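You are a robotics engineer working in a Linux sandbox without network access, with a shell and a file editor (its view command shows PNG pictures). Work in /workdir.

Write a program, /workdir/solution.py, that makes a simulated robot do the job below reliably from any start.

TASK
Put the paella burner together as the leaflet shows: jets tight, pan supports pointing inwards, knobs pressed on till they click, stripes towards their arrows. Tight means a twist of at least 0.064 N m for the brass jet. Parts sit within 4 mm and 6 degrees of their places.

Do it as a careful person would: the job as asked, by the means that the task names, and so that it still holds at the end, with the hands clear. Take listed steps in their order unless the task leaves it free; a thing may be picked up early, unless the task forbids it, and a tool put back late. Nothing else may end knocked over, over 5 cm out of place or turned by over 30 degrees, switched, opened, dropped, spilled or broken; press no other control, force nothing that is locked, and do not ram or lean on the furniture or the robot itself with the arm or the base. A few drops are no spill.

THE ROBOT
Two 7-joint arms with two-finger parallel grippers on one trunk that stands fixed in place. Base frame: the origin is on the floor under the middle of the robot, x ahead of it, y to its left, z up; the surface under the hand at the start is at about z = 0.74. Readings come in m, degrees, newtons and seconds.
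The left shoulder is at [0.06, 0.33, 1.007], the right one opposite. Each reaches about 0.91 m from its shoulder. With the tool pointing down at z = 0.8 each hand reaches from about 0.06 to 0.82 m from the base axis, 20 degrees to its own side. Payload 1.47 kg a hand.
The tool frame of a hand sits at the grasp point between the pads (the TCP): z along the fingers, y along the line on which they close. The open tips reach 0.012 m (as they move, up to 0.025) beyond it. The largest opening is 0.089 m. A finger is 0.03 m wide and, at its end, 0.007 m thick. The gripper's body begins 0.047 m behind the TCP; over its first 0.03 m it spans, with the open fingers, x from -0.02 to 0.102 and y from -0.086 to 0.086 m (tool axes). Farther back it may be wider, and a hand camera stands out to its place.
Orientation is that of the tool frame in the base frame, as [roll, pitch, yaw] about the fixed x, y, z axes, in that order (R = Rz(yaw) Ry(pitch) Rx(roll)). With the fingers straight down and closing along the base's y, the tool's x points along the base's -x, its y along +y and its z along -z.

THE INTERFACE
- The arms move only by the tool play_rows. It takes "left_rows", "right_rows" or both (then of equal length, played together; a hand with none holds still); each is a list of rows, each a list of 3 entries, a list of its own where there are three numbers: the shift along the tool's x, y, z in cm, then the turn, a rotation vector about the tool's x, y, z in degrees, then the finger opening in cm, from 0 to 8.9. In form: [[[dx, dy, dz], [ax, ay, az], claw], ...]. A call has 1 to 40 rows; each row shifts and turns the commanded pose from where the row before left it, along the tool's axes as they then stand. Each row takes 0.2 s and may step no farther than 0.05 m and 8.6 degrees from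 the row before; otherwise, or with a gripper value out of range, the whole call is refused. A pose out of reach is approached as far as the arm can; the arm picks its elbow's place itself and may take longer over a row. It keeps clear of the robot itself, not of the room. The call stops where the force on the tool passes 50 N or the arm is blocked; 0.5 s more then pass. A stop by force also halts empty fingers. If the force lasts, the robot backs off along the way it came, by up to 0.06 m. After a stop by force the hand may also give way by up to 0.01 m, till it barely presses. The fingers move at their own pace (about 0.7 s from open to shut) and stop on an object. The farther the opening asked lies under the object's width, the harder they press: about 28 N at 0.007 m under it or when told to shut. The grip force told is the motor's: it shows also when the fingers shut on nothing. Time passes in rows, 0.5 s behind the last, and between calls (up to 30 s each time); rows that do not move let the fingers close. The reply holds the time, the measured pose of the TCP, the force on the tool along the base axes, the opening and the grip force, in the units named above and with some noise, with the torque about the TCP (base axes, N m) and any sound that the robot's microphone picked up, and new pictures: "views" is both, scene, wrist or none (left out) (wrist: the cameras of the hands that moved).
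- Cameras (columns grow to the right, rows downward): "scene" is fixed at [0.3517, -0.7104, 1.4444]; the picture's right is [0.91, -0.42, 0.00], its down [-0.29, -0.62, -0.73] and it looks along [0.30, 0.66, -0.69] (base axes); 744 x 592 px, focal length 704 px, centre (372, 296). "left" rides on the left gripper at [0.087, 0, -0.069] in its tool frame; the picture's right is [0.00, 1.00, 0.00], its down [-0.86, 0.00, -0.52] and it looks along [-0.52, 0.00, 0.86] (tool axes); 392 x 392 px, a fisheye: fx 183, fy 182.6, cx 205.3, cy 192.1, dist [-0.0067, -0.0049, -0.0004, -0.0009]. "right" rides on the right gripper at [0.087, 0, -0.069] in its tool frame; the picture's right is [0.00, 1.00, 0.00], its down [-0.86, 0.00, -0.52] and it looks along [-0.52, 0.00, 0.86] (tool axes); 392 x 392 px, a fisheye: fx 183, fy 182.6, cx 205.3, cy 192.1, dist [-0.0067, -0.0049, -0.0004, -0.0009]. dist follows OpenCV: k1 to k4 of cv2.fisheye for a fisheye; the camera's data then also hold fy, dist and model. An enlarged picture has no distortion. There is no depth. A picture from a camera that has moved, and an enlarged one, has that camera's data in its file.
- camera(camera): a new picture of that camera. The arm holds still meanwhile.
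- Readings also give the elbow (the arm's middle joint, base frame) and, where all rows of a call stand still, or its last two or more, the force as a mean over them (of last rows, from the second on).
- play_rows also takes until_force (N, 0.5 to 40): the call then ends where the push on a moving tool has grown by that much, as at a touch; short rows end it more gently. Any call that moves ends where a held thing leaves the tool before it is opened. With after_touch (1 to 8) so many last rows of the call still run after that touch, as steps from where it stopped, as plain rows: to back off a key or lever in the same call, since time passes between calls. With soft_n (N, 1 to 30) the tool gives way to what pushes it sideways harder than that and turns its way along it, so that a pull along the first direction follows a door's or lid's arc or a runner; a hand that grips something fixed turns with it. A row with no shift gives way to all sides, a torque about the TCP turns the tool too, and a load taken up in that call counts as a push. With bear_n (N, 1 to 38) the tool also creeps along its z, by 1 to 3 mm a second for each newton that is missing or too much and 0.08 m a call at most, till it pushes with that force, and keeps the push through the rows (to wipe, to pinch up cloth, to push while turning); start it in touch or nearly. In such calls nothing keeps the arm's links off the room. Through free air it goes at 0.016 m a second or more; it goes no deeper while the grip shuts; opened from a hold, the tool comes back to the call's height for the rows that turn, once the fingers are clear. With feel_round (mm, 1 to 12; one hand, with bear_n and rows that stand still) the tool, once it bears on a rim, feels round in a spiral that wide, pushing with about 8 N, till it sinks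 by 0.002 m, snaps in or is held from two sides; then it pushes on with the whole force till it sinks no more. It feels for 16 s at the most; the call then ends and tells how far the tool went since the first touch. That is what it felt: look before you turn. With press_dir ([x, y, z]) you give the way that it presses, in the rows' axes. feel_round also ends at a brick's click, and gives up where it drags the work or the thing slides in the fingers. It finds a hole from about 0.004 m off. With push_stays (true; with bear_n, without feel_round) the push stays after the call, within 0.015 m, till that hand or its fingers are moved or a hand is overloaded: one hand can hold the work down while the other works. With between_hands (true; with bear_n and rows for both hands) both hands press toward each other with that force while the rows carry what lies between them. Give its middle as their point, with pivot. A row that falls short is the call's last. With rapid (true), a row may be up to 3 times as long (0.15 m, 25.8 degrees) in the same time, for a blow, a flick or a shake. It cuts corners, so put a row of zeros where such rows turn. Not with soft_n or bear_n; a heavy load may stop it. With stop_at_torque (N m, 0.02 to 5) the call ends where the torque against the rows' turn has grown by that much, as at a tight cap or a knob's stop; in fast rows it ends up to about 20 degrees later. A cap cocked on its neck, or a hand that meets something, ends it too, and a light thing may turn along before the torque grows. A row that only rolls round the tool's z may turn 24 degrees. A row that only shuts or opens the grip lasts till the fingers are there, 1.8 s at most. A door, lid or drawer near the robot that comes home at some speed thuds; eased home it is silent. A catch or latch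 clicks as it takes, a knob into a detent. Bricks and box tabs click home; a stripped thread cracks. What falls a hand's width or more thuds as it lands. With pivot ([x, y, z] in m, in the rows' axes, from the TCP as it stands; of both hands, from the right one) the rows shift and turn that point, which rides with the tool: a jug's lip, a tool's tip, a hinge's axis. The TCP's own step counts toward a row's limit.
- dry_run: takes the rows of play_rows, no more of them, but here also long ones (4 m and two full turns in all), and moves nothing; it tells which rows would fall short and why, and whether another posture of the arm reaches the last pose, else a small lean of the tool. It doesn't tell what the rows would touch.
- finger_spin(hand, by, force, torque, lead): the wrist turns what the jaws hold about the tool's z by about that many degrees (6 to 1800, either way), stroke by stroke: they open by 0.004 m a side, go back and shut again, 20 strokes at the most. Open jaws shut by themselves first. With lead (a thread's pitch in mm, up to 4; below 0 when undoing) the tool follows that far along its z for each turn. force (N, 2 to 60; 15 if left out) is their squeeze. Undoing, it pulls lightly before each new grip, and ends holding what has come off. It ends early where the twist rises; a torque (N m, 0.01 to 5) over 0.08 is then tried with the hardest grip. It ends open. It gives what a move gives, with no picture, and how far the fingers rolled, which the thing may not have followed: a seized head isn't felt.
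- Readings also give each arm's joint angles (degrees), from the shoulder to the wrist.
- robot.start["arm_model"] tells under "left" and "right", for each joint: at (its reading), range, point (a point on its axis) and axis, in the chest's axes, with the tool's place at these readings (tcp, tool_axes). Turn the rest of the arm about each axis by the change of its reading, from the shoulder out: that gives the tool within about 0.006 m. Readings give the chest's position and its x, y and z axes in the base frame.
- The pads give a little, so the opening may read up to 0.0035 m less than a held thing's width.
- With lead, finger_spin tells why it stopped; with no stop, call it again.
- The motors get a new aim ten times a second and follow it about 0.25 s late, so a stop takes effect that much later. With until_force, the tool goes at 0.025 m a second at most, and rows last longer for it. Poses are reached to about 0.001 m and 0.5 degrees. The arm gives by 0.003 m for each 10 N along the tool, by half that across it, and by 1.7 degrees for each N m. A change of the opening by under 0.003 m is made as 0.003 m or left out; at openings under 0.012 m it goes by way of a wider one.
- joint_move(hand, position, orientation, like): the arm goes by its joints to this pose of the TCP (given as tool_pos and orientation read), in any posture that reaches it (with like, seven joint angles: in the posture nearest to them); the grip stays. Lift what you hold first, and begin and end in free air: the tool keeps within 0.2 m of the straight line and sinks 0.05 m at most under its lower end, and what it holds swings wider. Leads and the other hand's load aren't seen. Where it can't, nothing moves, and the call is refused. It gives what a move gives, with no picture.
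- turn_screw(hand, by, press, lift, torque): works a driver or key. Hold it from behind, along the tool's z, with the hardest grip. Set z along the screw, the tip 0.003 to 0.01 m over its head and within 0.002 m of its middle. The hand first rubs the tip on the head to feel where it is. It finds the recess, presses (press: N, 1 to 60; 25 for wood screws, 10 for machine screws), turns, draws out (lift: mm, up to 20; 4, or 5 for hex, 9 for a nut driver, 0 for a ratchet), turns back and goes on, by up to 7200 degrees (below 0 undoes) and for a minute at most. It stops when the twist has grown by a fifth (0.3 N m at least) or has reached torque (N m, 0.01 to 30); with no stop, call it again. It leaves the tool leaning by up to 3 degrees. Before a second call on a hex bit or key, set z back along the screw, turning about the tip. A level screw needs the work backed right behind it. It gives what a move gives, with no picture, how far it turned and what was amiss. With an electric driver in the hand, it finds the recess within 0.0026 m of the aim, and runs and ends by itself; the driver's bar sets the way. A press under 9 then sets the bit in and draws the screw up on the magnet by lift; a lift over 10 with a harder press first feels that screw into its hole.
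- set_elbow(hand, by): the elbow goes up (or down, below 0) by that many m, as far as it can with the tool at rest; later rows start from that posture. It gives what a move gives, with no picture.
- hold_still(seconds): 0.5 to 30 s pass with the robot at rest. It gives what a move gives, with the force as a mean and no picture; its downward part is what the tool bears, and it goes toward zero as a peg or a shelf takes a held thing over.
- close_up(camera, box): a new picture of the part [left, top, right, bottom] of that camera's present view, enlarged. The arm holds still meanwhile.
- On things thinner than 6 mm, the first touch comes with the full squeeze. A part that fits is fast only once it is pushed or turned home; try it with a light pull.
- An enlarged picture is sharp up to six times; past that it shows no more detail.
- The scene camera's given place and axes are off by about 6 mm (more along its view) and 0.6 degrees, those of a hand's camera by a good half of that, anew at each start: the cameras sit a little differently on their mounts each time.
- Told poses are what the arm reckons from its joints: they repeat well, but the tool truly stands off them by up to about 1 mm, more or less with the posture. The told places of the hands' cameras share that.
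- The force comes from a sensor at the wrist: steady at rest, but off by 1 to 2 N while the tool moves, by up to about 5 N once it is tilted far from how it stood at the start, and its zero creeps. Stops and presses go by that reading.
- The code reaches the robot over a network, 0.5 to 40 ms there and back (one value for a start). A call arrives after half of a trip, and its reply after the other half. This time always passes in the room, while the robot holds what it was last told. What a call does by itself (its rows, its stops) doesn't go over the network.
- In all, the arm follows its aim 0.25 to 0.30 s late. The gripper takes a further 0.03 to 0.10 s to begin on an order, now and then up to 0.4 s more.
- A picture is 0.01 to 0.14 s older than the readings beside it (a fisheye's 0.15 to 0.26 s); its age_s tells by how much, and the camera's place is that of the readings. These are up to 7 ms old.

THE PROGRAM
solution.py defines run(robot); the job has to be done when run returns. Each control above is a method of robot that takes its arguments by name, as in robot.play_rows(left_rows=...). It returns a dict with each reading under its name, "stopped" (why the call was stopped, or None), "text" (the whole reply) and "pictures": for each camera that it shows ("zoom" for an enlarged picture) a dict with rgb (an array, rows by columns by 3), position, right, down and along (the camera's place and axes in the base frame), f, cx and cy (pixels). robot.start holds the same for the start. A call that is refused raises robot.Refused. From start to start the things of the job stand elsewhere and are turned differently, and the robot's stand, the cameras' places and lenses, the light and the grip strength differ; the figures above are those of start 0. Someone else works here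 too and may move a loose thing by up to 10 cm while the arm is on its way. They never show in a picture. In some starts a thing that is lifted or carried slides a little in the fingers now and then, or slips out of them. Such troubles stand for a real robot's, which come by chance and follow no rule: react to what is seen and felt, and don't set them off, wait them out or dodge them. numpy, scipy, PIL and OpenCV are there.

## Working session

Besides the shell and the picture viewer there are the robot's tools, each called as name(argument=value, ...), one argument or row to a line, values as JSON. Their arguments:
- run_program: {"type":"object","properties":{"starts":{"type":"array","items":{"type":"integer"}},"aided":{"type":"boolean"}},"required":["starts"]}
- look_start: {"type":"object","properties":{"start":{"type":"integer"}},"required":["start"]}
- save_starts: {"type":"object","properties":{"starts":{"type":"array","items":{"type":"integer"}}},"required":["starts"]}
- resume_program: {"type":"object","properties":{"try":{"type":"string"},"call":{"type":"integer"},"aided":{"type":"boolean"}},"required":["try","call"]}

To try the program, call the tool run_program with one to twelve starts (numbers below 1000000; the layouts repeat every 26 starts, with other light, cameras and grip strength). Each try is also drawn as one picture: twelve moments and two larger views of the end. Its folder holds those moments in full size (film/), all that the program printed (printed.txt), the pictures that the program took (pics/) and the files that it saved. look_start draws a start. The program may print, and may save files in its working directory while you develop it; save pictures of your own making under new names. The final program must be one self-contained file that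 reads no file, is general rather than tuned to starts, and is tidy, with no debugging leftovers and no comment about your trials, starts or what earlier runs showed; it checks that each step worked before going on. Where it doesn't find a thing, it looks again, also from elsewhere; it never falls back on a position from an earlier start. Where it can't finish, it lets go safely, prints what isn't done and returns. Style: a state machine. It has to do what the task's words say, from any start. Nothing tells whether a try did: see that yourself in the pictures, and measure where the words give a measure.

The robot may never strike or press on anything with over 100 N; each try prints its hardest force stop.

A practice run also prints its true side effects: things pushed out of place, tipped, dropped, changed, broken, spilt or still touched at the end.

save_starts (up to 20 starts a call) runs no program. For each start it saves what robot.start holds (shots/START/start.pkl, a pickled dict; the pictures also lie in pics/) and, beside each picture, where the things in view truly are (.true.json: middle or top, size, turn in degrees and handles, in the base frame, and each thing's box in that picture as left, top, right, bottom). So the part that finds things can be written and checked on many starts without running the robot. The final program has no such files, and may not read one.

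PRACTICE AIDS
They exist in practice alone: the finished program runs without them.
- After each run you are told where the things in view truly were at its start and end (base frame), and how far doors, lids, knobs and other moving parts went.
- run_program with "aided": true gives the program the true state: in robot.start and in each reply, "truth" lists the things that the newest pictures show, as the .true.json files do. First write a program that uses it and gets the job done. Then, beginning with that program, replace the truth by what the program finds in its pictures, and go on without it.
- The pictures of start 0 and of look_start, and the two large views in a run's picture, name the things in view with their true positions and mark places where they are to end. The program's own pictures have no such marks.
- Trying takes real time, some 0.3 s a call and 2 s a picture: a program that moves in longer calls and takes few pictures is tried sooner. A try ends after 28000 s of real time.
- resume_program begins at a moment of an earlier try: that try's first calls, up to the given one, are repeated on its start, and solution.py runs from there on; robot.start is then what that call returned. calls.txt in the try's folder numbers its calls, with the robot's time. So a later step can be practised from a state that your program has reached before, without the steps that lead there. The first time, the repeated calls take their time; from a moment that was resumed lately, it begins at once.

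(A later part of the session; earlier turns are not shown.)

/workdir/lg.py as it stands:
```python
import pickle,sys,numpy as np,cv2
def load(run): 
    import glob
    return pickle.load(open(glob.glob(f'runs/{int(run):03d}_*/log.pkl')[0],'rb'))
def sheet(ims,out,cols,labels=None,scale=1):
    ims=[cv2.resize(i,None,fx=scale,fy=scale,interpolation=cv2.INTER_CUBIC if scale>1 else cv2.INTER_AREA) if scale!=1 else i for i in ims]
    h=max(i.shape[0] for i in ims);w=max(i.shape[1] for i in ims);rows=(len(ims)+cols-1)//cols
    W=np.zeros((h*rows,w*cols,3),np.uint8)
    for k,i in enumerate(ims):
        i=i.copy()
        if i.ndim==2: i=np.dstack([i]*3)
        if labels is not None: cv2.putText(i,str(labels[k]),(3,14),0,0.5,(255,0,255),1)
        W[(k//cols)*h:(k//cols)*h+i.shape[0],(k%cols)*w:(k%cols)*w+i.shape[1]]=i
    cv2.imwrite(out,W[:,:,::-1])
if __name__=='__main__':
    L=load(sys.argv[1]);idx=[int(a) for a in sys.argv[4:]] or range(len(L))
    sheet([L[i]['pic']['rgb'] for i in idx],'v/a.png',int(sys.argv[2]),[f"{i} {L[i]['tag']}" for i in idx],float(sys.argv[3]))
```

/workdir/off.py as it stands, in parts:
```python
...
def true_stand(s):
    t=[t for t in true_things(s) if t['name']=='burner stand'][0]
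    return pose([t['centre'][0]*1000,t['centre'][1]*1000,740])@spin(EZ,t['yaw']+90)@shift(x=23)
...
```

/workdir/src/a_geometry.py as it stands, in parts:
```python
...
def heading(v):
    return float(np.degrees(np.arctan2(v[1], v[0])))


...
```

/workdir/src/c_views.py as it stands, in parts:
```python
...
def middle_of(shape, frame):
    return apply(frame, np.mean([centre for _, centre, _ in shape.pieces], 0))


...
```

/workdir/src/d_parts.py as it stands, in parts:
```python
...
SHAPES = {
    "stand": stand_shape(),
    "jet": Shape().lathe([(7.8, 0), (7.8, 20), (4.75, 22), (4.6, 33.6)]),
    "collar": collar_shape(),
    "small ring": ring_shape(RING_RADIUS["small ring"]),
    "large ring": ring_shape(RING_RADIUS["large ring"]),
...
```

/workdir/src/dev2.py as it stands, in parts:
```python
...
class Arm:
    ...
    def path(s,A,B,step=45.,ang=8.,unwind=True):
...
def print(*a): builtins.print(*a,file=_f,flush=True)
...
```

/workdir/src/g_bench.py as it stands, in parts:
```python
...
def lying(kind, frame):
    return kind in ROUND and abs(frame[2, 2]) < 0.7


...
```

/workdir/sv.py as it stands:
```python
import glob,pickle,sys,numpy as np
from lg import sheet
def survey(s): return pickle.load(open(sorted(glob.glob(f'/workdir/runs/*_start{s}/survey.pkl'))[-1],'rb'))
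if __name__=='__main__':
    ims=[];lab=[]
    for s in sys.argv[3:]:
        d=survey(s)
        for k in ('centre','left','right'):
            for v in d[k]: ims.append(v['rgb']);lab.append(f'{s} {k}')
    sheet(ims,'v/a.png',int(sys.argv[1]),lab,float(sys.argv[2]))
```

```bash
cd /workdir && cat src/g_bench.py src/z_rec.py off.py par.sh show.sh truth.py; cat /tmp/t5.py
```

```text
# ----------------------------------------------------------------------------------------------
# What is known of the bench: where the stand, the boards and the parts are.
# ----------------------------------------------------------------------------------------------

# The leaflet's steps in their order: a kind of part and its seats on the stand.
STEPS = {
    "jet": STUDS,
    "collar": STUDS,
    "small ring": [shift(z=RING_BED)],
    "large ring": [shift(z=RING_BED)],
    "support": SOCKETS,
    "knob": SPINDLES,
}
PLAUSIBLE, LIKELY = 0.3, 0.4


def lying(kind, frame):
    return kind in ROUND and abs(frame[2, 2]) < 0.7


def tidy(kind, frame):
    """Of the poses that are alike for a round part, the one with x up if it lies and z up if it stands."""
    if lying(kind, frame):
        return frame @ spin(EZ, heading(frame[2, :2]))
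    if kind == "collar" and frame[2, 2] < 0:
        return frame @ shift(z=24.0) @ spin(EX, 180.0)
    return frame


class Part:
    def __init__(self, kind):
        self.kind, self.shape = kind, SHAPES[kind]
        self.frame = None       # None while it is not known where the part is
        self.seat = None        # the number of its seat, once it is fitted

    @property
    def middle(self):
        return middle_of(self.shape, self.frame)


class Bench:
    def __init__(self):
        self.stand, self.boards, self.leaflet = None, {}, None
        self.mistaken = []      # places where a closer look showed no part
        self.parts = [Part(kind) for kind, seats in STEPS.items() for _ in seats]

    def fixtures(self):
        bodies = [(SHAPES[kind], frame) for kind, frame in [("stand", self.stand), *self.boards.items()]]
        return bodies + [(self.leaflet, np.eye(4))] * (self.leaflet is not None)

    def bodies(self, *without):
        return self.fixtures() + [(p.shape, p.frame) for p in self.parts if p.frame is not None and p not in without]

    def standing(self, *without):
        """The bodies that may hide a part; the flat ones under it cannot."""
        return [(HOLDER_BLOCKS if shape is SHAPES["rack"] else shape, frame) for shape, frame in self.bodies(*without)
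                if shape is not SHAPES["board"]]

    def seat(self, kind, number):
        return self.stand @ STEPS[kind][number]

    def slots(self):
        """The places that hold a pan support upright."""
        holders = [self.boards["rack"] @ holder for holder in HOLDERS] if "rack" in self.boards else []
        return holders + [self.stand @ socket for socket in SOCKETS]

    def missing(self):
        return [part for part in self.parts if part.frame is None]

    def floor(self, place):
        """The level of what a part at this place would rest on."""
        x, y, _ = apply(inverse(self.stand), place)
        if abs(x + 153) < 28 and abs(y) < 60:
            return TABLE_LEVEL + BLOCK_TOP
        if np.hypot(x, y) < 134:
            return TABLE_LEVEL + DISH_FLOOR
        on_board = any((np.abs(apply(inverse(board), place)[:2]) < (160, 135)).all() for board in self.boards.values())
        return TABLE_LEVEL + BOARD_THICKNESS * on_board

    def floors(self, place):
        return {self.floor(place + 10.0 * toward(angle)) for angle in range(0, 360, 90)}

    def rests(self, shape, frame):
        """1 where a pose touches what is under it, less where it floats or sinks in."""
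        gap = min(point[2] - self.floor(point) for point in apply(frame, shape.corners[::3]))
        return 1.0 if abs(gap) < 4.0 else 0.85

    def near(self, place):
        """Whether a place is no farther from the stand and the boards than a part may have been moved."""
        beside = [(np.abs(apply(inverse(board), place)[:2]) < (310, 305)).all() for board in self.boards.values()]
        return any(beside) or np.linalg.norm(place - self.stand[:3, 3]) < 290

    def move_stand(self, stand):
        for part in self.parts:
            if part.seat is not None:
                part.frame = stand @ inverse(self.stand) @ part.frame
        self.stand = stand

    # Reading overviews

    def read_board(self, views):
        found = find_board(views)
        if found:
            self.boards[found[0]] = found[1]

    def read_leaflet(self, views):
        self.leaflet = self.leaflet or find_leaflet(views, self.fixtures(), self.stand[0, 3] + 100.0)

    def read_parts(self, views):
        """Forget the loose parts that are seen not to be where they were, and look for all that are missing."""
        for part in self.parts:
            if part.frame is not None and part.seat is None:
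                others = self.standing(part)
                frame = settle_on(views, part.kind, part.frame, others, WIDE_REACHES[2:])
                score = likeness(views, part.kind, frame, others)
                if score is not None and score < LIKELY:
                    part.frame = None
        self.read_rings(views)
        self.read_slots(views)
        for kind in reversed(RESTS):
            self.read_small(views, kind)

    def read_small(self, views, kind):
        wanted, others = [part for part in self.missing() if part.kind == kind], self.standing()
        patches = [(*blob, view) for view in views for blob in blobs(view, kind, others)] if wanted else []
        found = []
        for strength, pixel, view in sorted(patches, key=lambda patch: -patch[0]):
            place = view.on_level(pixel, TABLE_LEVEL + 22.0)
            done = [*self.mistaken, *(middle_of(SHAPES[kind], frame) for _, frame in found)]
            if len(found) < 10 and self.near(place) and all(np.linalg.norm((m - place)[:2]) > 15 for m in done):
                score, frame = self.explain(views, kind, view, pixel, others)
                found.append((score + 0.4 * strength, frame))
                if sum(score > 0.7 for score, _ in found) >= len(wanted):
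                    break
        for score, frame in sorted(found, key=lambda result: -result[0]):
            taken = [part.middle for part in self.parts if part.frame is not None]
            vacant = all(np.linalg.norm(middle - middle_of(SHAPES[kind], frame)) > 15 for middle in taken)
            if wanted and vacant and score > PLAUSIBLE:
                wanted.pop().frame = frame

    def explain(self, views, kind, view, pixel, others):
        """The likeliest pose of a small part that shows at a pixel of one of the views: (likeness, pose)."""
        shape, floors = SHAPES[kind], self.floors(view.on_level(pixel, TABLE_LEVEL + 18.0))
        frames = [frame for floor in floors for frame in match_small(views, kind, view, pixel, floor, others)]
        frames += [settle_on(views, kind, frame, others) for frame in frames if len(floors) > 1]
        if not frames:
            return 0.0, pose(view.on_level(pixel, TABLE_LEVEL))
        frame = max(frames, key=lambda frame: merit(views, kind, frame, others) * self.rests(shape, frame))
        whole = max(view.shows(apply(frame, shape.corners), border=12).mean() for view in views)
        return (likeness(views, kind, frame, others) or 0.0) * whole ** 2, tidy(kind, frame)

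    def read_rings(self, views):
        wanted = [part for part in self.missing() if part.kind in RING_RADIUS]
        hoops = {part: find_hoop(views, part.kind, self.standing()) for part in wanted}
        hoops = {part: frame for part, frame in hoops.items() if frame is not None}
        for part, frame in hoops.items():
            others = self.standing() + [(p.shape, f) for p, f in hoops.items() if p is not part and p.frame is None]
            frame = turn_ring(views, part.kind, frame, others)
            trials = [refine(views, part.shape, frame @ spin(EZ, turn), FULL_FREEDOM, others, WIDE_REACHES[1:])
                      for turn in (0, -8, 8)]
            part.frame = max(trials, key=lambda trial: agreement(views, part.shape, trial, others)[0])

    def read_slots(self, views):
        for slot in self.slots():
            wanted = [part for part in self.missing() if part.kind == "support"]
            taken = any(p.frame is not None and np.linalg.norm(p.frame[:3, 3] - slot[:3, 3]) < 12 for p in self.parts)
            for frame in (slot, slot @ spin(EZ, 180.0)) if wanted and not taken else ():
                others = self.standing()
                frame = refine(views, SHAPES["support"], frame, SLOT_FREEDOM, others, WIDE_REACHES[2:])
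                if (likeness(views, "support", frame, others) or 0.0) > LIKELY:
                    wanted[0].frame = frame
                    break

import pickle,builtins,time as _time,traceback
np.set_printoptions(precision=2,suppress=True,linewidth=170)
_f=open('log.txt','w')
def log(*a): builtins.print(*a,file=_f,flush=True)
def _pack(d):
    d=dict(d)
    if d.get('pictures'): d['pictures']={k:{**p,'rgb':cv2.imencode('.png',np.asarray(p['rgb']))[1]} for k,p in d['pictures'].items()}
    return d
class Recorder:
    def __init__(s,robot):
        s._r=robot;s.start=robot.start;s.Refused=robot.Refused;s._o=open('calls.pkl','wb');pickle.dump(('start',{},_pack(robot.start)),s._o);s.n=0
    def __getattr__(s,name):
        def call(**k):
            try: d=getattr(s._r,name)(**k)
            except s._r.Refused as e:
                pickle.dump((name,k,str(e)),s._o);log('REFUSED',name,e);raise
            s.n+=1;pickle.dump((name,k,_pack(d)),s._o);s._o.flush()
            side=k.get('hand') or ('left' if 'left_rows' in k else 'right' if 'right_rows' in k else None)
            if side and side+'_tool_pos' in d:
                ex=' | '.join(l for l in d['text'].split('\n') if not l.startswith(('time','left_','right_','chest','left joints','right joints')))
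                ex=ex.replace("the commanded pose now lies on the row's line, as far along as the tool got",'').replace('the force on the tool changed by as much as was asked','TOUCH')
                log(f"  #{s.n} {d['time']:.0f}s {side[0]} {name[:4]}{len(k.get(side+'_rows',[]))}",{a:(np.round(b,2).tolist()) for a,b in k.items() if 'rows' not in a and a!='hand'} or '',
                    (1000*np.array(d[side+'_tool_pos'])).round(1),'q',np.round(d[side+'_joint angles']).astype(int),f"w{1000*d[side+'_width']:.1f} f",d[side+'_ft_force'],ex)
            return d
        return call
import glob,time,sys,json
for f in sorted(glob.glob('/workdir/src/[a-y]_*.py')): exec(compile(open(f).read(),f,'exec'))
from sv import survey
from lg import sheet
from truth import things as true_things
np.set_printoptions(precision=1,suppress=True,linewidth=170)
def mk(v,w=89): return View(v['rgb'],v['frame'].copy(),v['focal'],v['centre'],[(gripper_shape(w),v['tool'])])
def overlay(v,items,k=1,others=()):
    o=cv2.resize(v.rgb.astype(np.uint8),None,fx=k,fy=k,interpolation=cv2.INTER_CUBIC)
    for shape,frame in items:
        p,n=v.outline(shape,frame,others,pixels_apart=3)
        for u in v.project(apply(frame,p)):
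            x,y=np.round((u+.5)*k-.5).astype(int);o[y:y+min(k,2),x:x+min(k,2)]=(0,255,0)
    return o
def true_stand(s):
    t=[t for t in true_things(s) if t['name']=='burner stand'][0]
    return pose([t['centre'][0]*1000,t['centre'][1]*1000,740])@spin(EZ,t['yaw']+90)@shift(x=23)
import pickle
def overviews(s):
    """All five overviews, re-referenced to the true frame via the offline calibration."""
    d=survey(s);cal=pickle.load(open(f'/workdir/v/cal{s}.pkl','rb'));out=[];S=true_stand(s)
    for key,side in (('centre','left'),('left','left'),('right','right')):
        F,m=cal[side]
        for w in d[key]:
            v=mk({**w,'rgb':w['rgb'][25:-25,25:-25],'centre':w['centre']-25});old=np.eye(4) if key=='centre' else d['mount'+side]
            cam=pose(v.frame[:3,3],w['tool'][:3,:3]@(spin(EY,-31.1)@spin(EZ,90))[:3,:3])
            v.frame=cam@inverse(old)@m@inverse(cam)@v.frame
            bias=d['Sleft'][:3,3]-d['Sright'][:3,3] if key=='right' else 0
            v.frame[:3,3]+=apply(S,[-23,0,0])-apply(F,[-23,0,0])-bias
            out.append(v)
    return out
KIND={'brass jet':'jet','air collar':'collar','gas knob':'knob','pan support':'support','small burner ring':'small ring','large burner ring':'large ring','ring board':'board','support board':'rack','burner stand':'stand'}
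def true_middle(p):
    return apply(p.frame,{'jet':[0,0,17],'collar':[0,0,12],'knob':[0,0,12],'support':[-24,0,38]}.get(p.kind,[0,0,9]))
#!/bin/bash
export OMP_NUM_THREADS=1 OPENBLAS_NUM_THREADS=1
python $1 $(seq 0 2 25) > /tmp/o1 2>&1 & python $1 $(seq 1 2 25) > /tmp/o2 2>&1; wait; cat /tmp/o1 /tmp/o2 | sort -s -n -k1,1 | sed 's/  */ /g; s/\[ /[/g; s/ \]/]/g'
#!/bin/bash
d=$(ls -d runs/* | tail -1); date; grep -v " go p.*w88" $d/log.txt | sed 's/  */ /g; s/\[ /[/g; s/ \]/]/g' | cut -c1-${1:-330}; tail -1 $d/calls.txt
import json
_T=json.load(open('/workdir/v/truth.json'))
def things(s): return _T[str(s%26)]
import sys; sys.path.insert(0,'/workdir')
from off import *
import off
_fs=Bench.read_small
def prof(frame,event,arg):
    if event=='return' and frame.f_code.co_name=='read_small' and frame.f_locals['found']:
        r=[];L=frame.f_locals
        for sc,f in sorted(L['found'],key=lambda x:-x[0]):
            if all(np.linalg.norm(middle_of(SHAPES[L['kind']],f)-middle_of(SHAPES[L['kind']],g))>16 for _,g in r): r.append((sc,f))
        LOG.append(L['kind'][0]+str([round(float(x[0]),2) for x in r[:3]]).replace('0.','.').replace(',',''))
src=open('/workdir/src/g_bench.py').read().replace("        for score, frame in sorted(found, key","        prof(sys._getframe(),'return',0)\n        for score, frame in sorted(found, key")
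off.prof=prof;exec(src,off.__dict__);Bench=off.Bench
for s in map(int,sys.argv[1:]):
    V=overviews(s);T=true_things(s);t0=time.time();b=Bench();b.stand=true_stand(s);LOG=[]
    for VV in (V[1:3],V[3:]): b.read_board(VV)
    b.read_leaflet(V[1:]);b.read_parts(V[1:])
    t=[t for t in T if 'leaf' in t['name']][0];c=np.array(t['centre'])*1000
    LOG.append('noleaf' if b.leaflet is None else 'L%d,%d,%d'%(b.leaflet.corners[:,0].min()-c[0]+96,b.leaflet.corners[:,1].min()-c[1],b.leaflet.corners[:,1].max()-c[1]))
    o=f'{s} {time.time()-t0:.0f}s '+' '.join(LOG)
    for p in b.parts:
        if p.frame is None: o+=f' MISSING {p.kind}';continue
        e=min(((true_middle(p)-np.array(t['centre'])*1000,t) for t in T if KIND.get(t['name'])==p.kind),key=lambda x:np.linalg.norm(x[0]))
        if np.linalg.norm(e[0])>3.3 or abs(angle_between(p.frame[:3,2],EZ)-e[1]['tilt'])>4: o+=f" | {p.kind} {e[0].round()} t{angle_between(p.frame[:3,2],EZ):.0f}/{e[1]['tilt']}"
    pickle.dump((b.stand,(b.boards,b.leaflet and b.leaflet.corners),[(p.kind,p.frame) for p in b.parts]),open(f'/workdir/v/bench{s}.pkl','wb'))
    print(o[:260],flush=True)
```

look_start(
  start=9,
)

```text
time: 0.0
left_tool_pos: [0.3972, 0.2382, 1.0535]
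left_orientation: [179.9, 0.1, -179.9]
left_ft_force: [0.0, 0.0, 0.0]
left_torque: [0.0, 0.0, 0.0]
left_width: 0.0889
left_gripper_force: 0.1
left_joint angles: [81.7, -43.4, -46.7, 125.1, -30.1, 88.0, -134.8]
left_elbow: [0.073, 0.5092, 1.2451]
right_tool_pos: [0.4573, -0.6591, 1.0308]
right_orientation: [-180.0, -0.1, -180.0]
right_ft_force: [0.0, 0.0, 0.0]
right_torque: [0.0, 0.0, 0.0]
right_width: 0.0889
right_gripper_force: 0.0
right_joint angles: [-25.9, 7.5, -14.7, 97.6, 1.9, 75.2, 139.0]
right_elbow: [0.134, -0.3811, 1.291]
chest position: [0.0, 0.0, 1.0069]
chest axes: [[1.0, 0.0, 0.0], [0.0, 1.0, 0.0], [0.0, 0.0, 1.0]]
pictures: runs/020_start9/pics/000_scene.png, runs/020_start9/pics/000_right.png, runs/020_start9/pics/000_left.png
```

```bash
cd /workdir && python - <<'E'
import sys; sys.path.insert(0,'.')
from off import *
for s in range(26):
    S=true_stand(s);o=f"{s} S{S[0,3]:.0f},{S[1,3]:.0f},{heading(S[:3,0]):.0f} "
    st,(boards,leaf),parts=pickle.load(open(f'v/bench{s}.pkl','rb'))
    o+=' '.join(f"{k[0]}{f[0,3]:.0f},{f[1,3]:.0f},{heading(f[:3,0]):.0f}" for k,f in boards.items())+' | '
    for k,f in parts:
        if k in('jet','collar','knob','large ring','small ring') and f is not None:
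            m=middle_of(SHAPES[k],f) if 'ring' not in k else f[:3,3]
            o+=f"{k[0].upper()}{'~' if lying(k,f) else ''}{m[0]:.0f},{m[1]:.0f}"+(f",{heading(-f[:3,0]):.0f}" if 'ring' in k else '')+' '
    print(o)
E
```

```text
0 S680,-33,-1 b641,279,1 r595,-332,-1 | J~586,-370 J~547,-275 C~783,399 C~520,437 S709,212,127 L672,407,-138 K468,-289 K539,-388 
1 S721,-12,-1 b685,298,3 r676,-322,0 | J849,-340 J~517,-256 C579,269 C571,418 S728,300,-176 L736,304,-70 K686,-251 K612,-372 
2 S711,116,-2 b699,428,-6 r674,-173,0 | J~638,-101 J~666,-186 C598,396 C574,540 S741,424,175 L741,424,174 K534,-159 K606,-182 
3 S636,122,1 b570,441,6 r575,-175,-1 | J~442,-220 J~422,-179 C447,560 C427,385 S659,489,-153 L612,428,-109 K526,-237 K563,-185 
4 S672,-19,-3 b619,307,-1 r619,-330,-7 | J~627,-329 J587,-255 C462,341 C518,314 S689,319,173 L676,327,168 K531,-308 K606,-385 
5 S604,30,0 b572,364,3 r596,-271,-3 | J~477,-264 J~645,-279 C410,405 C465,439 S613,367,-176 L613,368,-176 K435,-318 K527,-276 
6 S628,130,1 b651,477,-7 r625,-172,0 | J~774,-172 J~772,-135 C563,496 C520,492 S692,472,172 L692,472,173 K620,-136 K505,-235 
7 S723,-23,0 b700,282,5 r674,-325,0 | J~760,-288 J~629,-381 C533,381 C575,238 S743,286,-176 L742,302,-179 K581,-371 K587,-251 
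8 S589,81,-2 b530,378,0 r602,-242,9 | J~605,-221 J~687,-245 C~446,537 C455,468 S617,377,180 L617,401,86 K479,-271 K552,-257 
9 S733,123,3 b684,459,7 r675,-172,0 | J~625,-210 J~758,-228 C548,549 C~504,438 S751,464,171 L697,570,-27 K756,-122 K675,-223 
10 S709,121,0 b683,433,-5 r672,-174,-3 | J~601,-184 J~648,-131 C~502,537 C536,463 S749,459,166 L736,451,109 K686,-131 K650,-237 
11 S736,-24,-3 b674,279,0 r678,-327,-2 | J~568,-323 J~675,-308 C562,259 C~536,443 S717,279,-179 L717,279,180 K519,-382 K533,-277 
12 S677,78,1 b623,399,10 r615,-241,1 | J~473,-232 J~629,-180 C~447,328 C497,423 S664,406,-169 L680,420,-116 K513,-179 K586,-207 
13 S634,85,0 b587,392,2 r594,-216,1 | J~673,-253 J~525,-193 C~404,402 C464,373 S629,394,-178 L629,394,-178 K570,-157 K502,-277 
14 S680,127,-2 b672,446,-5 r694,-211,2 | J~628,-208 J~683,-210 C570,560 C595,414 S766,397,63 L785,578,-111 K577,-155 K568,-229 
15 S684,21,-3 b629,333,-3 r591,-282,0 | J~528,-329 J~754,-311 C~443,370 C492,442 S671,336,178 L665,359,179 K547,-256 K594,-325 
16 S730,124,1 b703,415,-0 r674,-173,0 | J~603,-212 J~518,-101 C~519,418 C638,550 S746,415,180 L746,415,180 K573,-119 K651,-229 
17 S716,85,3 b690,426,7 r676,-264,-10 | J~823,-271 J~639,-280 C~556,-127 C~506,408 S732,432,-173 L732,432,-173 K536,-171 K548,-254 
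18 S723,77,0 b675,377,0 r677,-224,-0 | J~655,-182 J~737,-234 C555,399 C544,466 S759,352,124 L647,580,-48 K583,-251 K592,-192 
19 S645,123,-1 b603,462,4 r579,-179,0 | J~531,-224 J~559,-174 C~413,475 C467,569 S645,464,-176 L639,451,79 K464,-120 K536,-128 
20 S734,74,-1 b667,378,4 r660,-225,1 | J~525,-181 J~562,-231 C~515,535 C527,395 S709,381,-176 L724,367,-87 K642,-286 K574,-275 
21 S668,72,-2 b697,397,-4 r669,-251,13 | J~741,-179 J~826,-252 C~516,507 C542,372 S739,396,177 L735,378,92 K532,-270 K616,-273 
22 S660,-26,-3 b608,291,-2 r624,-324,0 | J~634,-279 J~715,-381 C459,323 C456,419 S649,291,179 L631,310,-47 K588,-330 K484,-366 
23 S667,75,0 b613,392,6 r614,-249,3 | J768,-235 J~541,-188 C507,515 C507,333 S656,395,-173 L655,396,-174 K610,-250 K507,-224 
24 S630,75,-4 b596,424,7 r586,-223,-0 | J~606,-192 J~566,-195 C485,381 C~414,395 S638,429,-173 L638,429,-173 K583,-272 K430,-219 
25 S594,-21,-3 b575,305,-1 r563,-330,-3 | J~553,-281 J~570,-330 C446,307 C423,263 S617,305,180 L634,320,-130 K502,-259 K551,-386 
```

View /workdir/runs/020_start9/pics/000_scene.png

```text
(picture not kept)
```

```bash
cd /workdir && ls runs | tr '\n' ' ' | cut -c1-900; echo; grep -h -i -E "snap|feel|spin|bear" runs/00[5-9]*/log.txt runs/01[0-6]*/log.txt 2>/dev/null | sed 's/  */ /g; s/\[ /[/g' | cut -c1-420 | awk '!s[substr($0,1,60)]++' | head -24
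```

```text
003_start2 004_start2 005_start2 006_start2 007_start25 008_start25 009_start25 010_start25 011_start25 012_start25 013_start25 014_start25 015_start25 016_start25 017_start16 017_start6 018_start0 018_start1 018_start10 018_start11 018_start12 018_start2 018_start3 018_start4 018_start5 018_start7 018_start8 018_start9 019_start13 019_start14 019_start15 019_start17 019_start18 019_start19 019_start20 019_start21 019_start22 019_start23 019_start24 019_start25 020_start9 

180.0 r feel p[546.7 -19. 793.8] q[69 42 -43 101 35 51 11] w16.0 g28.1 f[0.3 0.1 0.2] t[0. -0.05 0. ] the right tool went since the first touch: [-0.0002, -0.0002, -0.0001] | stopped in row 5 (right hand): it sank and bears again, or is held from two sides; the commanded pose is now the measured one
243.1 r spin p[547.8 -19. 791.1] q[67 41 -40 101 32 50 175] w25.0 g0.1 f[-0.4 0. -0.5] t[-0.01 -0.07 0. ] fingers rolled: 990.0 | strokes: 7
262.7 r spin p[547.9 -18.8 791.1] q[40 33 -8 102 6 44 36] w24.6 g0.1 f[-0.2 -0.1 -0.4] t[0.02 -0.04 0. ] fingers rolled: 10.0 | strokes: 2 | stopped: the twist at the wrist rose to the torque asked for
294.9 r bear6 p[438.2 -45.3 815.7] q[43 14 -6 127 2 39 38] w10.9 g28.4 f[-1.8 -1.7 4.1] t[0. 0.04 0. ] 
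297.1 r bear12 p[438.2 -45.2 815.5] q[43 14 -6 127 2 39 38] w10.9 g27.6 f[-5.1 -4.3 12.6] t[-0.07 0.14 -0.01] 
299.3 r bear20 p[438.1 -45.6 814.7] q[43 14 -6 127 2 39 38] w10.9 g28.6 f[-9.1 -7. 20.9] t[-0.11 0.12 0.01] heard: snap
301.5 r bear30 p[438. -45.6 814.7] q[43 14 -6 127 2 39 38] w10.9 g28.1 f[-13. -10.2 31.1] t[-0.22 0.27 0.03] 
305.8 r bear p[668.7 -104.1 831.2] q[37 46 -25 76 20 62 57] w10.1 g27.9 f[-4.8 -1.5 11.2] t[-0.04 0.34 -0.01] 
274.1 r spin0.12 p[548.1 -19. 791.1] q[42 33 -10 102 7 45 44] w24.6 g0.0 f[-0.3 -0.3 -0.3] t[0.04 -0.05 0. ] fingers rolled: 1.0 | strokes: 2 | stopped: the twist at the wrist rose to the torque asked for
284.6 r spin0.15 p[548.4 -19.1 791.2] q[42 33 -10 102 7 45 45] w24.6 g0.1 f[-0.4 -0.1 -0.3] t[0.01 -0.06 0. ] fingers rolled: 1.0 | strokes: 2 | stopped: the twist at the wrist rose to the torque asked for
292.3 r spin0.20 p[548.2 -18.6 791.1] q[52 35 -23 102 17 46 129] w24.6 g0.0 f[-0.2 -0.2 -0.5] t[0.03 -0.03 0. ] fingers rolled: 90.0 | strokes: 2
306.5 r spin0.30 p[548.3 -18.8 791.4] q[57 37 -28 101 21 47 156] w24.2 g0.1 f[-0.2 -0.1 -0.3] t[0.01 -0.03 0. ] fingers rolled: 90.0 | strokes: 2
326.6 r spin0.45 p[548.3 -18.4 791.6] q[52 35 -22 101 16 46 130] w24.6 g0.1 f[-0.3 -0.3 -0.3] t[0.04 -0.05 0.01] fingers rolled: 90.0 | strokes: 2
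```

```bash
cd /workdir && cat solution.py | tail -45; cat src/dev2.py | sed -n 1,60p | cut -c1-220
```

```text
np.set_printoptions(precision=2,suppress=True,linewidth=170)
_f=open('log.txt','w')
def log(*a): builtins.print(*a,file=_f,flush=True)
def _pack(d):
    d=dict(d)
    if d.get('pictures'): d['pictures']={k:{**p,'rgb':cv2.imencode('.png',np.asarray(p['rgb']))[1]} for k,p in d['pictures'].items()}
    return d
class Recorder:
    def __init__(s,robot):
        s._r=robot;s.start=robot.start;s.Refused=robot.Refused;s._o=open('calls.pkl','wb');pickle.dump(('start',{},_pack(robot.start)),s._o);s.n=0
    def __getattr__(s,name):
        def call(**k):
            try: d=getattr(s._r,name)(**k)
            except s._r.Refused as e:
                pickle.dump((name,k,str(e)),s._o);log('REFUSED',name,e);raise
            s.n+=1;pickle.dump((name,k,_pack(d)),s._o);s._o.flush()
            side=k.get('hand') or ('left' if 'left_rows' in k else 'right' if 'right_rows' in k else None)
            if side and side+'_tool_pos' in d:
                ex=' | '.join(l for l in d['text'].split('\n') if not l.startswith(('time','left_','right_','chest','left joints','right joints')))
                ex=ex.replace("the commanded pose now lies on the row's line, as far along as the tool got",'').replace('the force on the tool changed by as much as was asked','TOUCH')
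                log(f"  #{s.n} {d['time']:.0f}s {side[0]} {name[:4]}{len(k.get(side+'_rows',[]))}",{a:(np.round(b,2).tolist()) for a,b in k.items() if 'rows' not in a and a!='hand'} or '',
                    (1000*np.array(d[side+'_tool_pos'])).round(1),'q',np.round(d[side+'_joint angles']).astype(int),f"w{1000*d[side+'_width']:.1f} f",d[side+'_ft_force'],ex)
            return d
        return call
def run(robot):
    robot=Recorder(robot);L,R=Arm(robot,'left'),Arm(robot,'right');out={}
    def keep(tag,v): out.setdefault(tag,[]).append(dict(rgb=v.rgb.round().astype(np.uint8),frame=v.frame,focal=v.focal,centre=v.centre,tool=v.blockers[0][1]))
    try:
        R.park();L.park()
        v=L.overview(600,50);keep('centre',v)
        t=[t for t in robot.start['truth'] if t['name']=='burner stand'] or [t for t in robot.camera(camera='left')['truth'] if t['name']=='burner stand']
        t=t[0];S=pose([t['centre'][0]*1000,t['centre'][1]*1000,740])@spin(EZ,t['yaw']+90)@shift(x=23)
        for a in (L,R):
            V=[];G=[]
            for ang,x,dist in ((-115,-105,190),(-40,-70,220),(20,-110,160),(115,-105,190)):
                P=apply(S,[x,0,25]);a.travel(a.viewpoint(P,ang,dist));v=a.look(P,85);V.append(v);keep('cal'+a.side,v)
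                G.append(search(v,SHAPES['stand'],[S@spin(EZ,d) for d in (-1,0,1)],9,step=.75)[0][1])
            F,a.mount=calibrate(V,G,SHAPES['stand'])
            log('cal',F[:3,3]-S[:3,3],heading(F[:3,0])-heading(S[:3,0]),a.mount[:3,3],rotation_vector(a.mount[:3,:3]),[round(agreement([v],SHAPES['stand'],F)[0],2) for v in V])
            out['S'+a.side]=F;out['mount'+a.side]=a.mount
            if a is R: a.bias=out['Sleft'][:3,3]-F[:3,3]
            for dx in (-80,50): keep(a.side,a.overview(min(S[0,3]+dx,785),S[1,3]+a.sign*325))
            out['truth'+a.side]=robot.camera(camera=a.side)['truth']
            a.park()
    finally: pickle.dump(out,open('survey.pkl','wb'))
import pickle
np.set_printoptions(precision=2,suppress=True,linewidth=170)
class Arm:
    def __init__(s,robot,side):
        s.robot=robot;s.side=side;s.claw=89.;s.sign=1 if side=='left' else -1
        s.shoulder=np.array([60,330*s.sign,1007.]);s.read(robot.start)
    def read(s,d):
        if s.side+'_tool_pos' in d:
            s.tool=pose(1000*np.array(d[s.side+'_tool_pos']),Rotation.from_euler('xyz',d[s.side+'_orientation'],degrees=True).as_matrix())
            s.q=np.array(d[s.side+'_joint angles']);s.width=1000*d[s.side+'_width'];s.force=np.array(d[s.side+'_ft_force']);s.torque=np.array(d[s.side+'_torque']);s.reply=d
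        return d
    def wrist(s,T):
        t=T[:3,2];hub=T[:3,3]-247*t;fore=unit(hub-s.shoulder)
        for _ in range(4):
            out=unit(fore-(fore@t)*t);w=hub-76*out-s.shoulder;d=np.linalg.norm(w);u=w/d;up=unit(EZ-u[2]*u)
            b=np.arccos(np.clip((351.1**2+d*d-297.7**2)/(2*351.1*d),-1,1))+np.radians(12.7)
            fore=u*np.cos(b)-up*np.sin(b)
        return d,np.degrees(np.arctan2(np.cross(out,T[:3,0])@-t,out@T[:3,0]))
    def path(s,A,B,step=45.,ang=8.,unwind=True):
        la,ha=split_turn(A[:3,:3]);lb,hb=split_turn(B[:3,:3]);dh=wrap(hb-ha)
        if unwind:
            want=s.wrist(B)[1]-s.sign*s.q[6]+wrap(heading(B[:3,3]-s.shoulder)-heading(A[:3,3]-s.shoulder))
            dh+=360*round((want-dh)/360)
        n=int(np.ceil(max(np.linalg.norm(B[:3,3]-A[:3,3])/step,np.hypot(np.linalg.norm(lb-la),dh)/ang*1.04,1)))
        u=np.arange(1,n+1)/n
        if n>2: u=np.r_[u[:-1],1-.4/n,1-.1/n,1]
        return [pose(A[:3,3]+k*(B[:3,3]-A[:3,3]),join_turn(la+k*(lb-la),ha+k*dh)) for k in u]
    def rows(s,poses):
        out=[];A=s.tool
        for B in poses:
            D=inverse(A)@B;out.append([(D[:3,3]/10).tolist(),rotation_vector(D[:3,:3]).tolist(),s.claw/10]);A=B
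        return out
    def play(s,rows,**k): return s.read(s.robot.play_rows(**{s.side+'_rows':rows},**k))
    def go(s,T,step=45.,ang=8.,claw=None,still=1,say=True,**k):
        if claw is not None:s.claw=claw
        rows=s.rows(s.path(s.tool,T,step,ang)+[T]*still)
        for i in range(0,len(rows),40):
            d=s.play(rows[i:i+40],**k)
            if d['stopped']:break
        if say:s.say('go',T)
        return d
    def fine(s,T):
        for _ in range(3):
            e=inverse(T)@s.tool
            if np.linalg.norm(e[:3,3])<.25 and np.linalg.norm(rotation_vector(e[:3,:3]))<.2:break
            s.go(T,say=False,still=2)
        s.say('fine',T)
    def say(s,tag,T=None):
        d=s.reply
        e='' if T is None else f"err {s.tool[:3,3]-T[:3,3]} {np.linalg.norm(rotation_vector(T[:3,:3].T@s.tool[:3,:3])):.1f}"
        print(f"{d['time']:.1f} {s.side[0]} {tag} p{s.tool[:3,3]} {e} q{np.round(s.q).astype(int)} w{s.width:.1f} g{d[s.side+'_gripper_force']} f{s.force} t{s.torque}",extra(d).replace('the commanded pose now lies on the
    def grip(s,c,**k):
        s.claw=c;d=s.play([[[0,0,0],[0,0,0],c/10]],**k);s.say(f'grip{c}');return d
    def still(s,n=2,**k): return s.play([[[0,0,0],[0,0,0],s.claw/10]]*n,**k)
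    def travel(s,T,z=900,**k):
        if s.tool[2,3]<z-1: s.go(shift(z=z-s.tool[2,3])@s.tool,say=False,still=0)
        s.go(shift(z=max(0,z-T[2,3]))@T,say=T[2,3]>=z,**k)
        if T[2,3]<z: s.go(T)
def extra(d): return ' | '.join(l for l in d['text'].split('\n') if not l.startswith(('time','left_','right_','chest','left joints','right joints')))
LOG=[]
```

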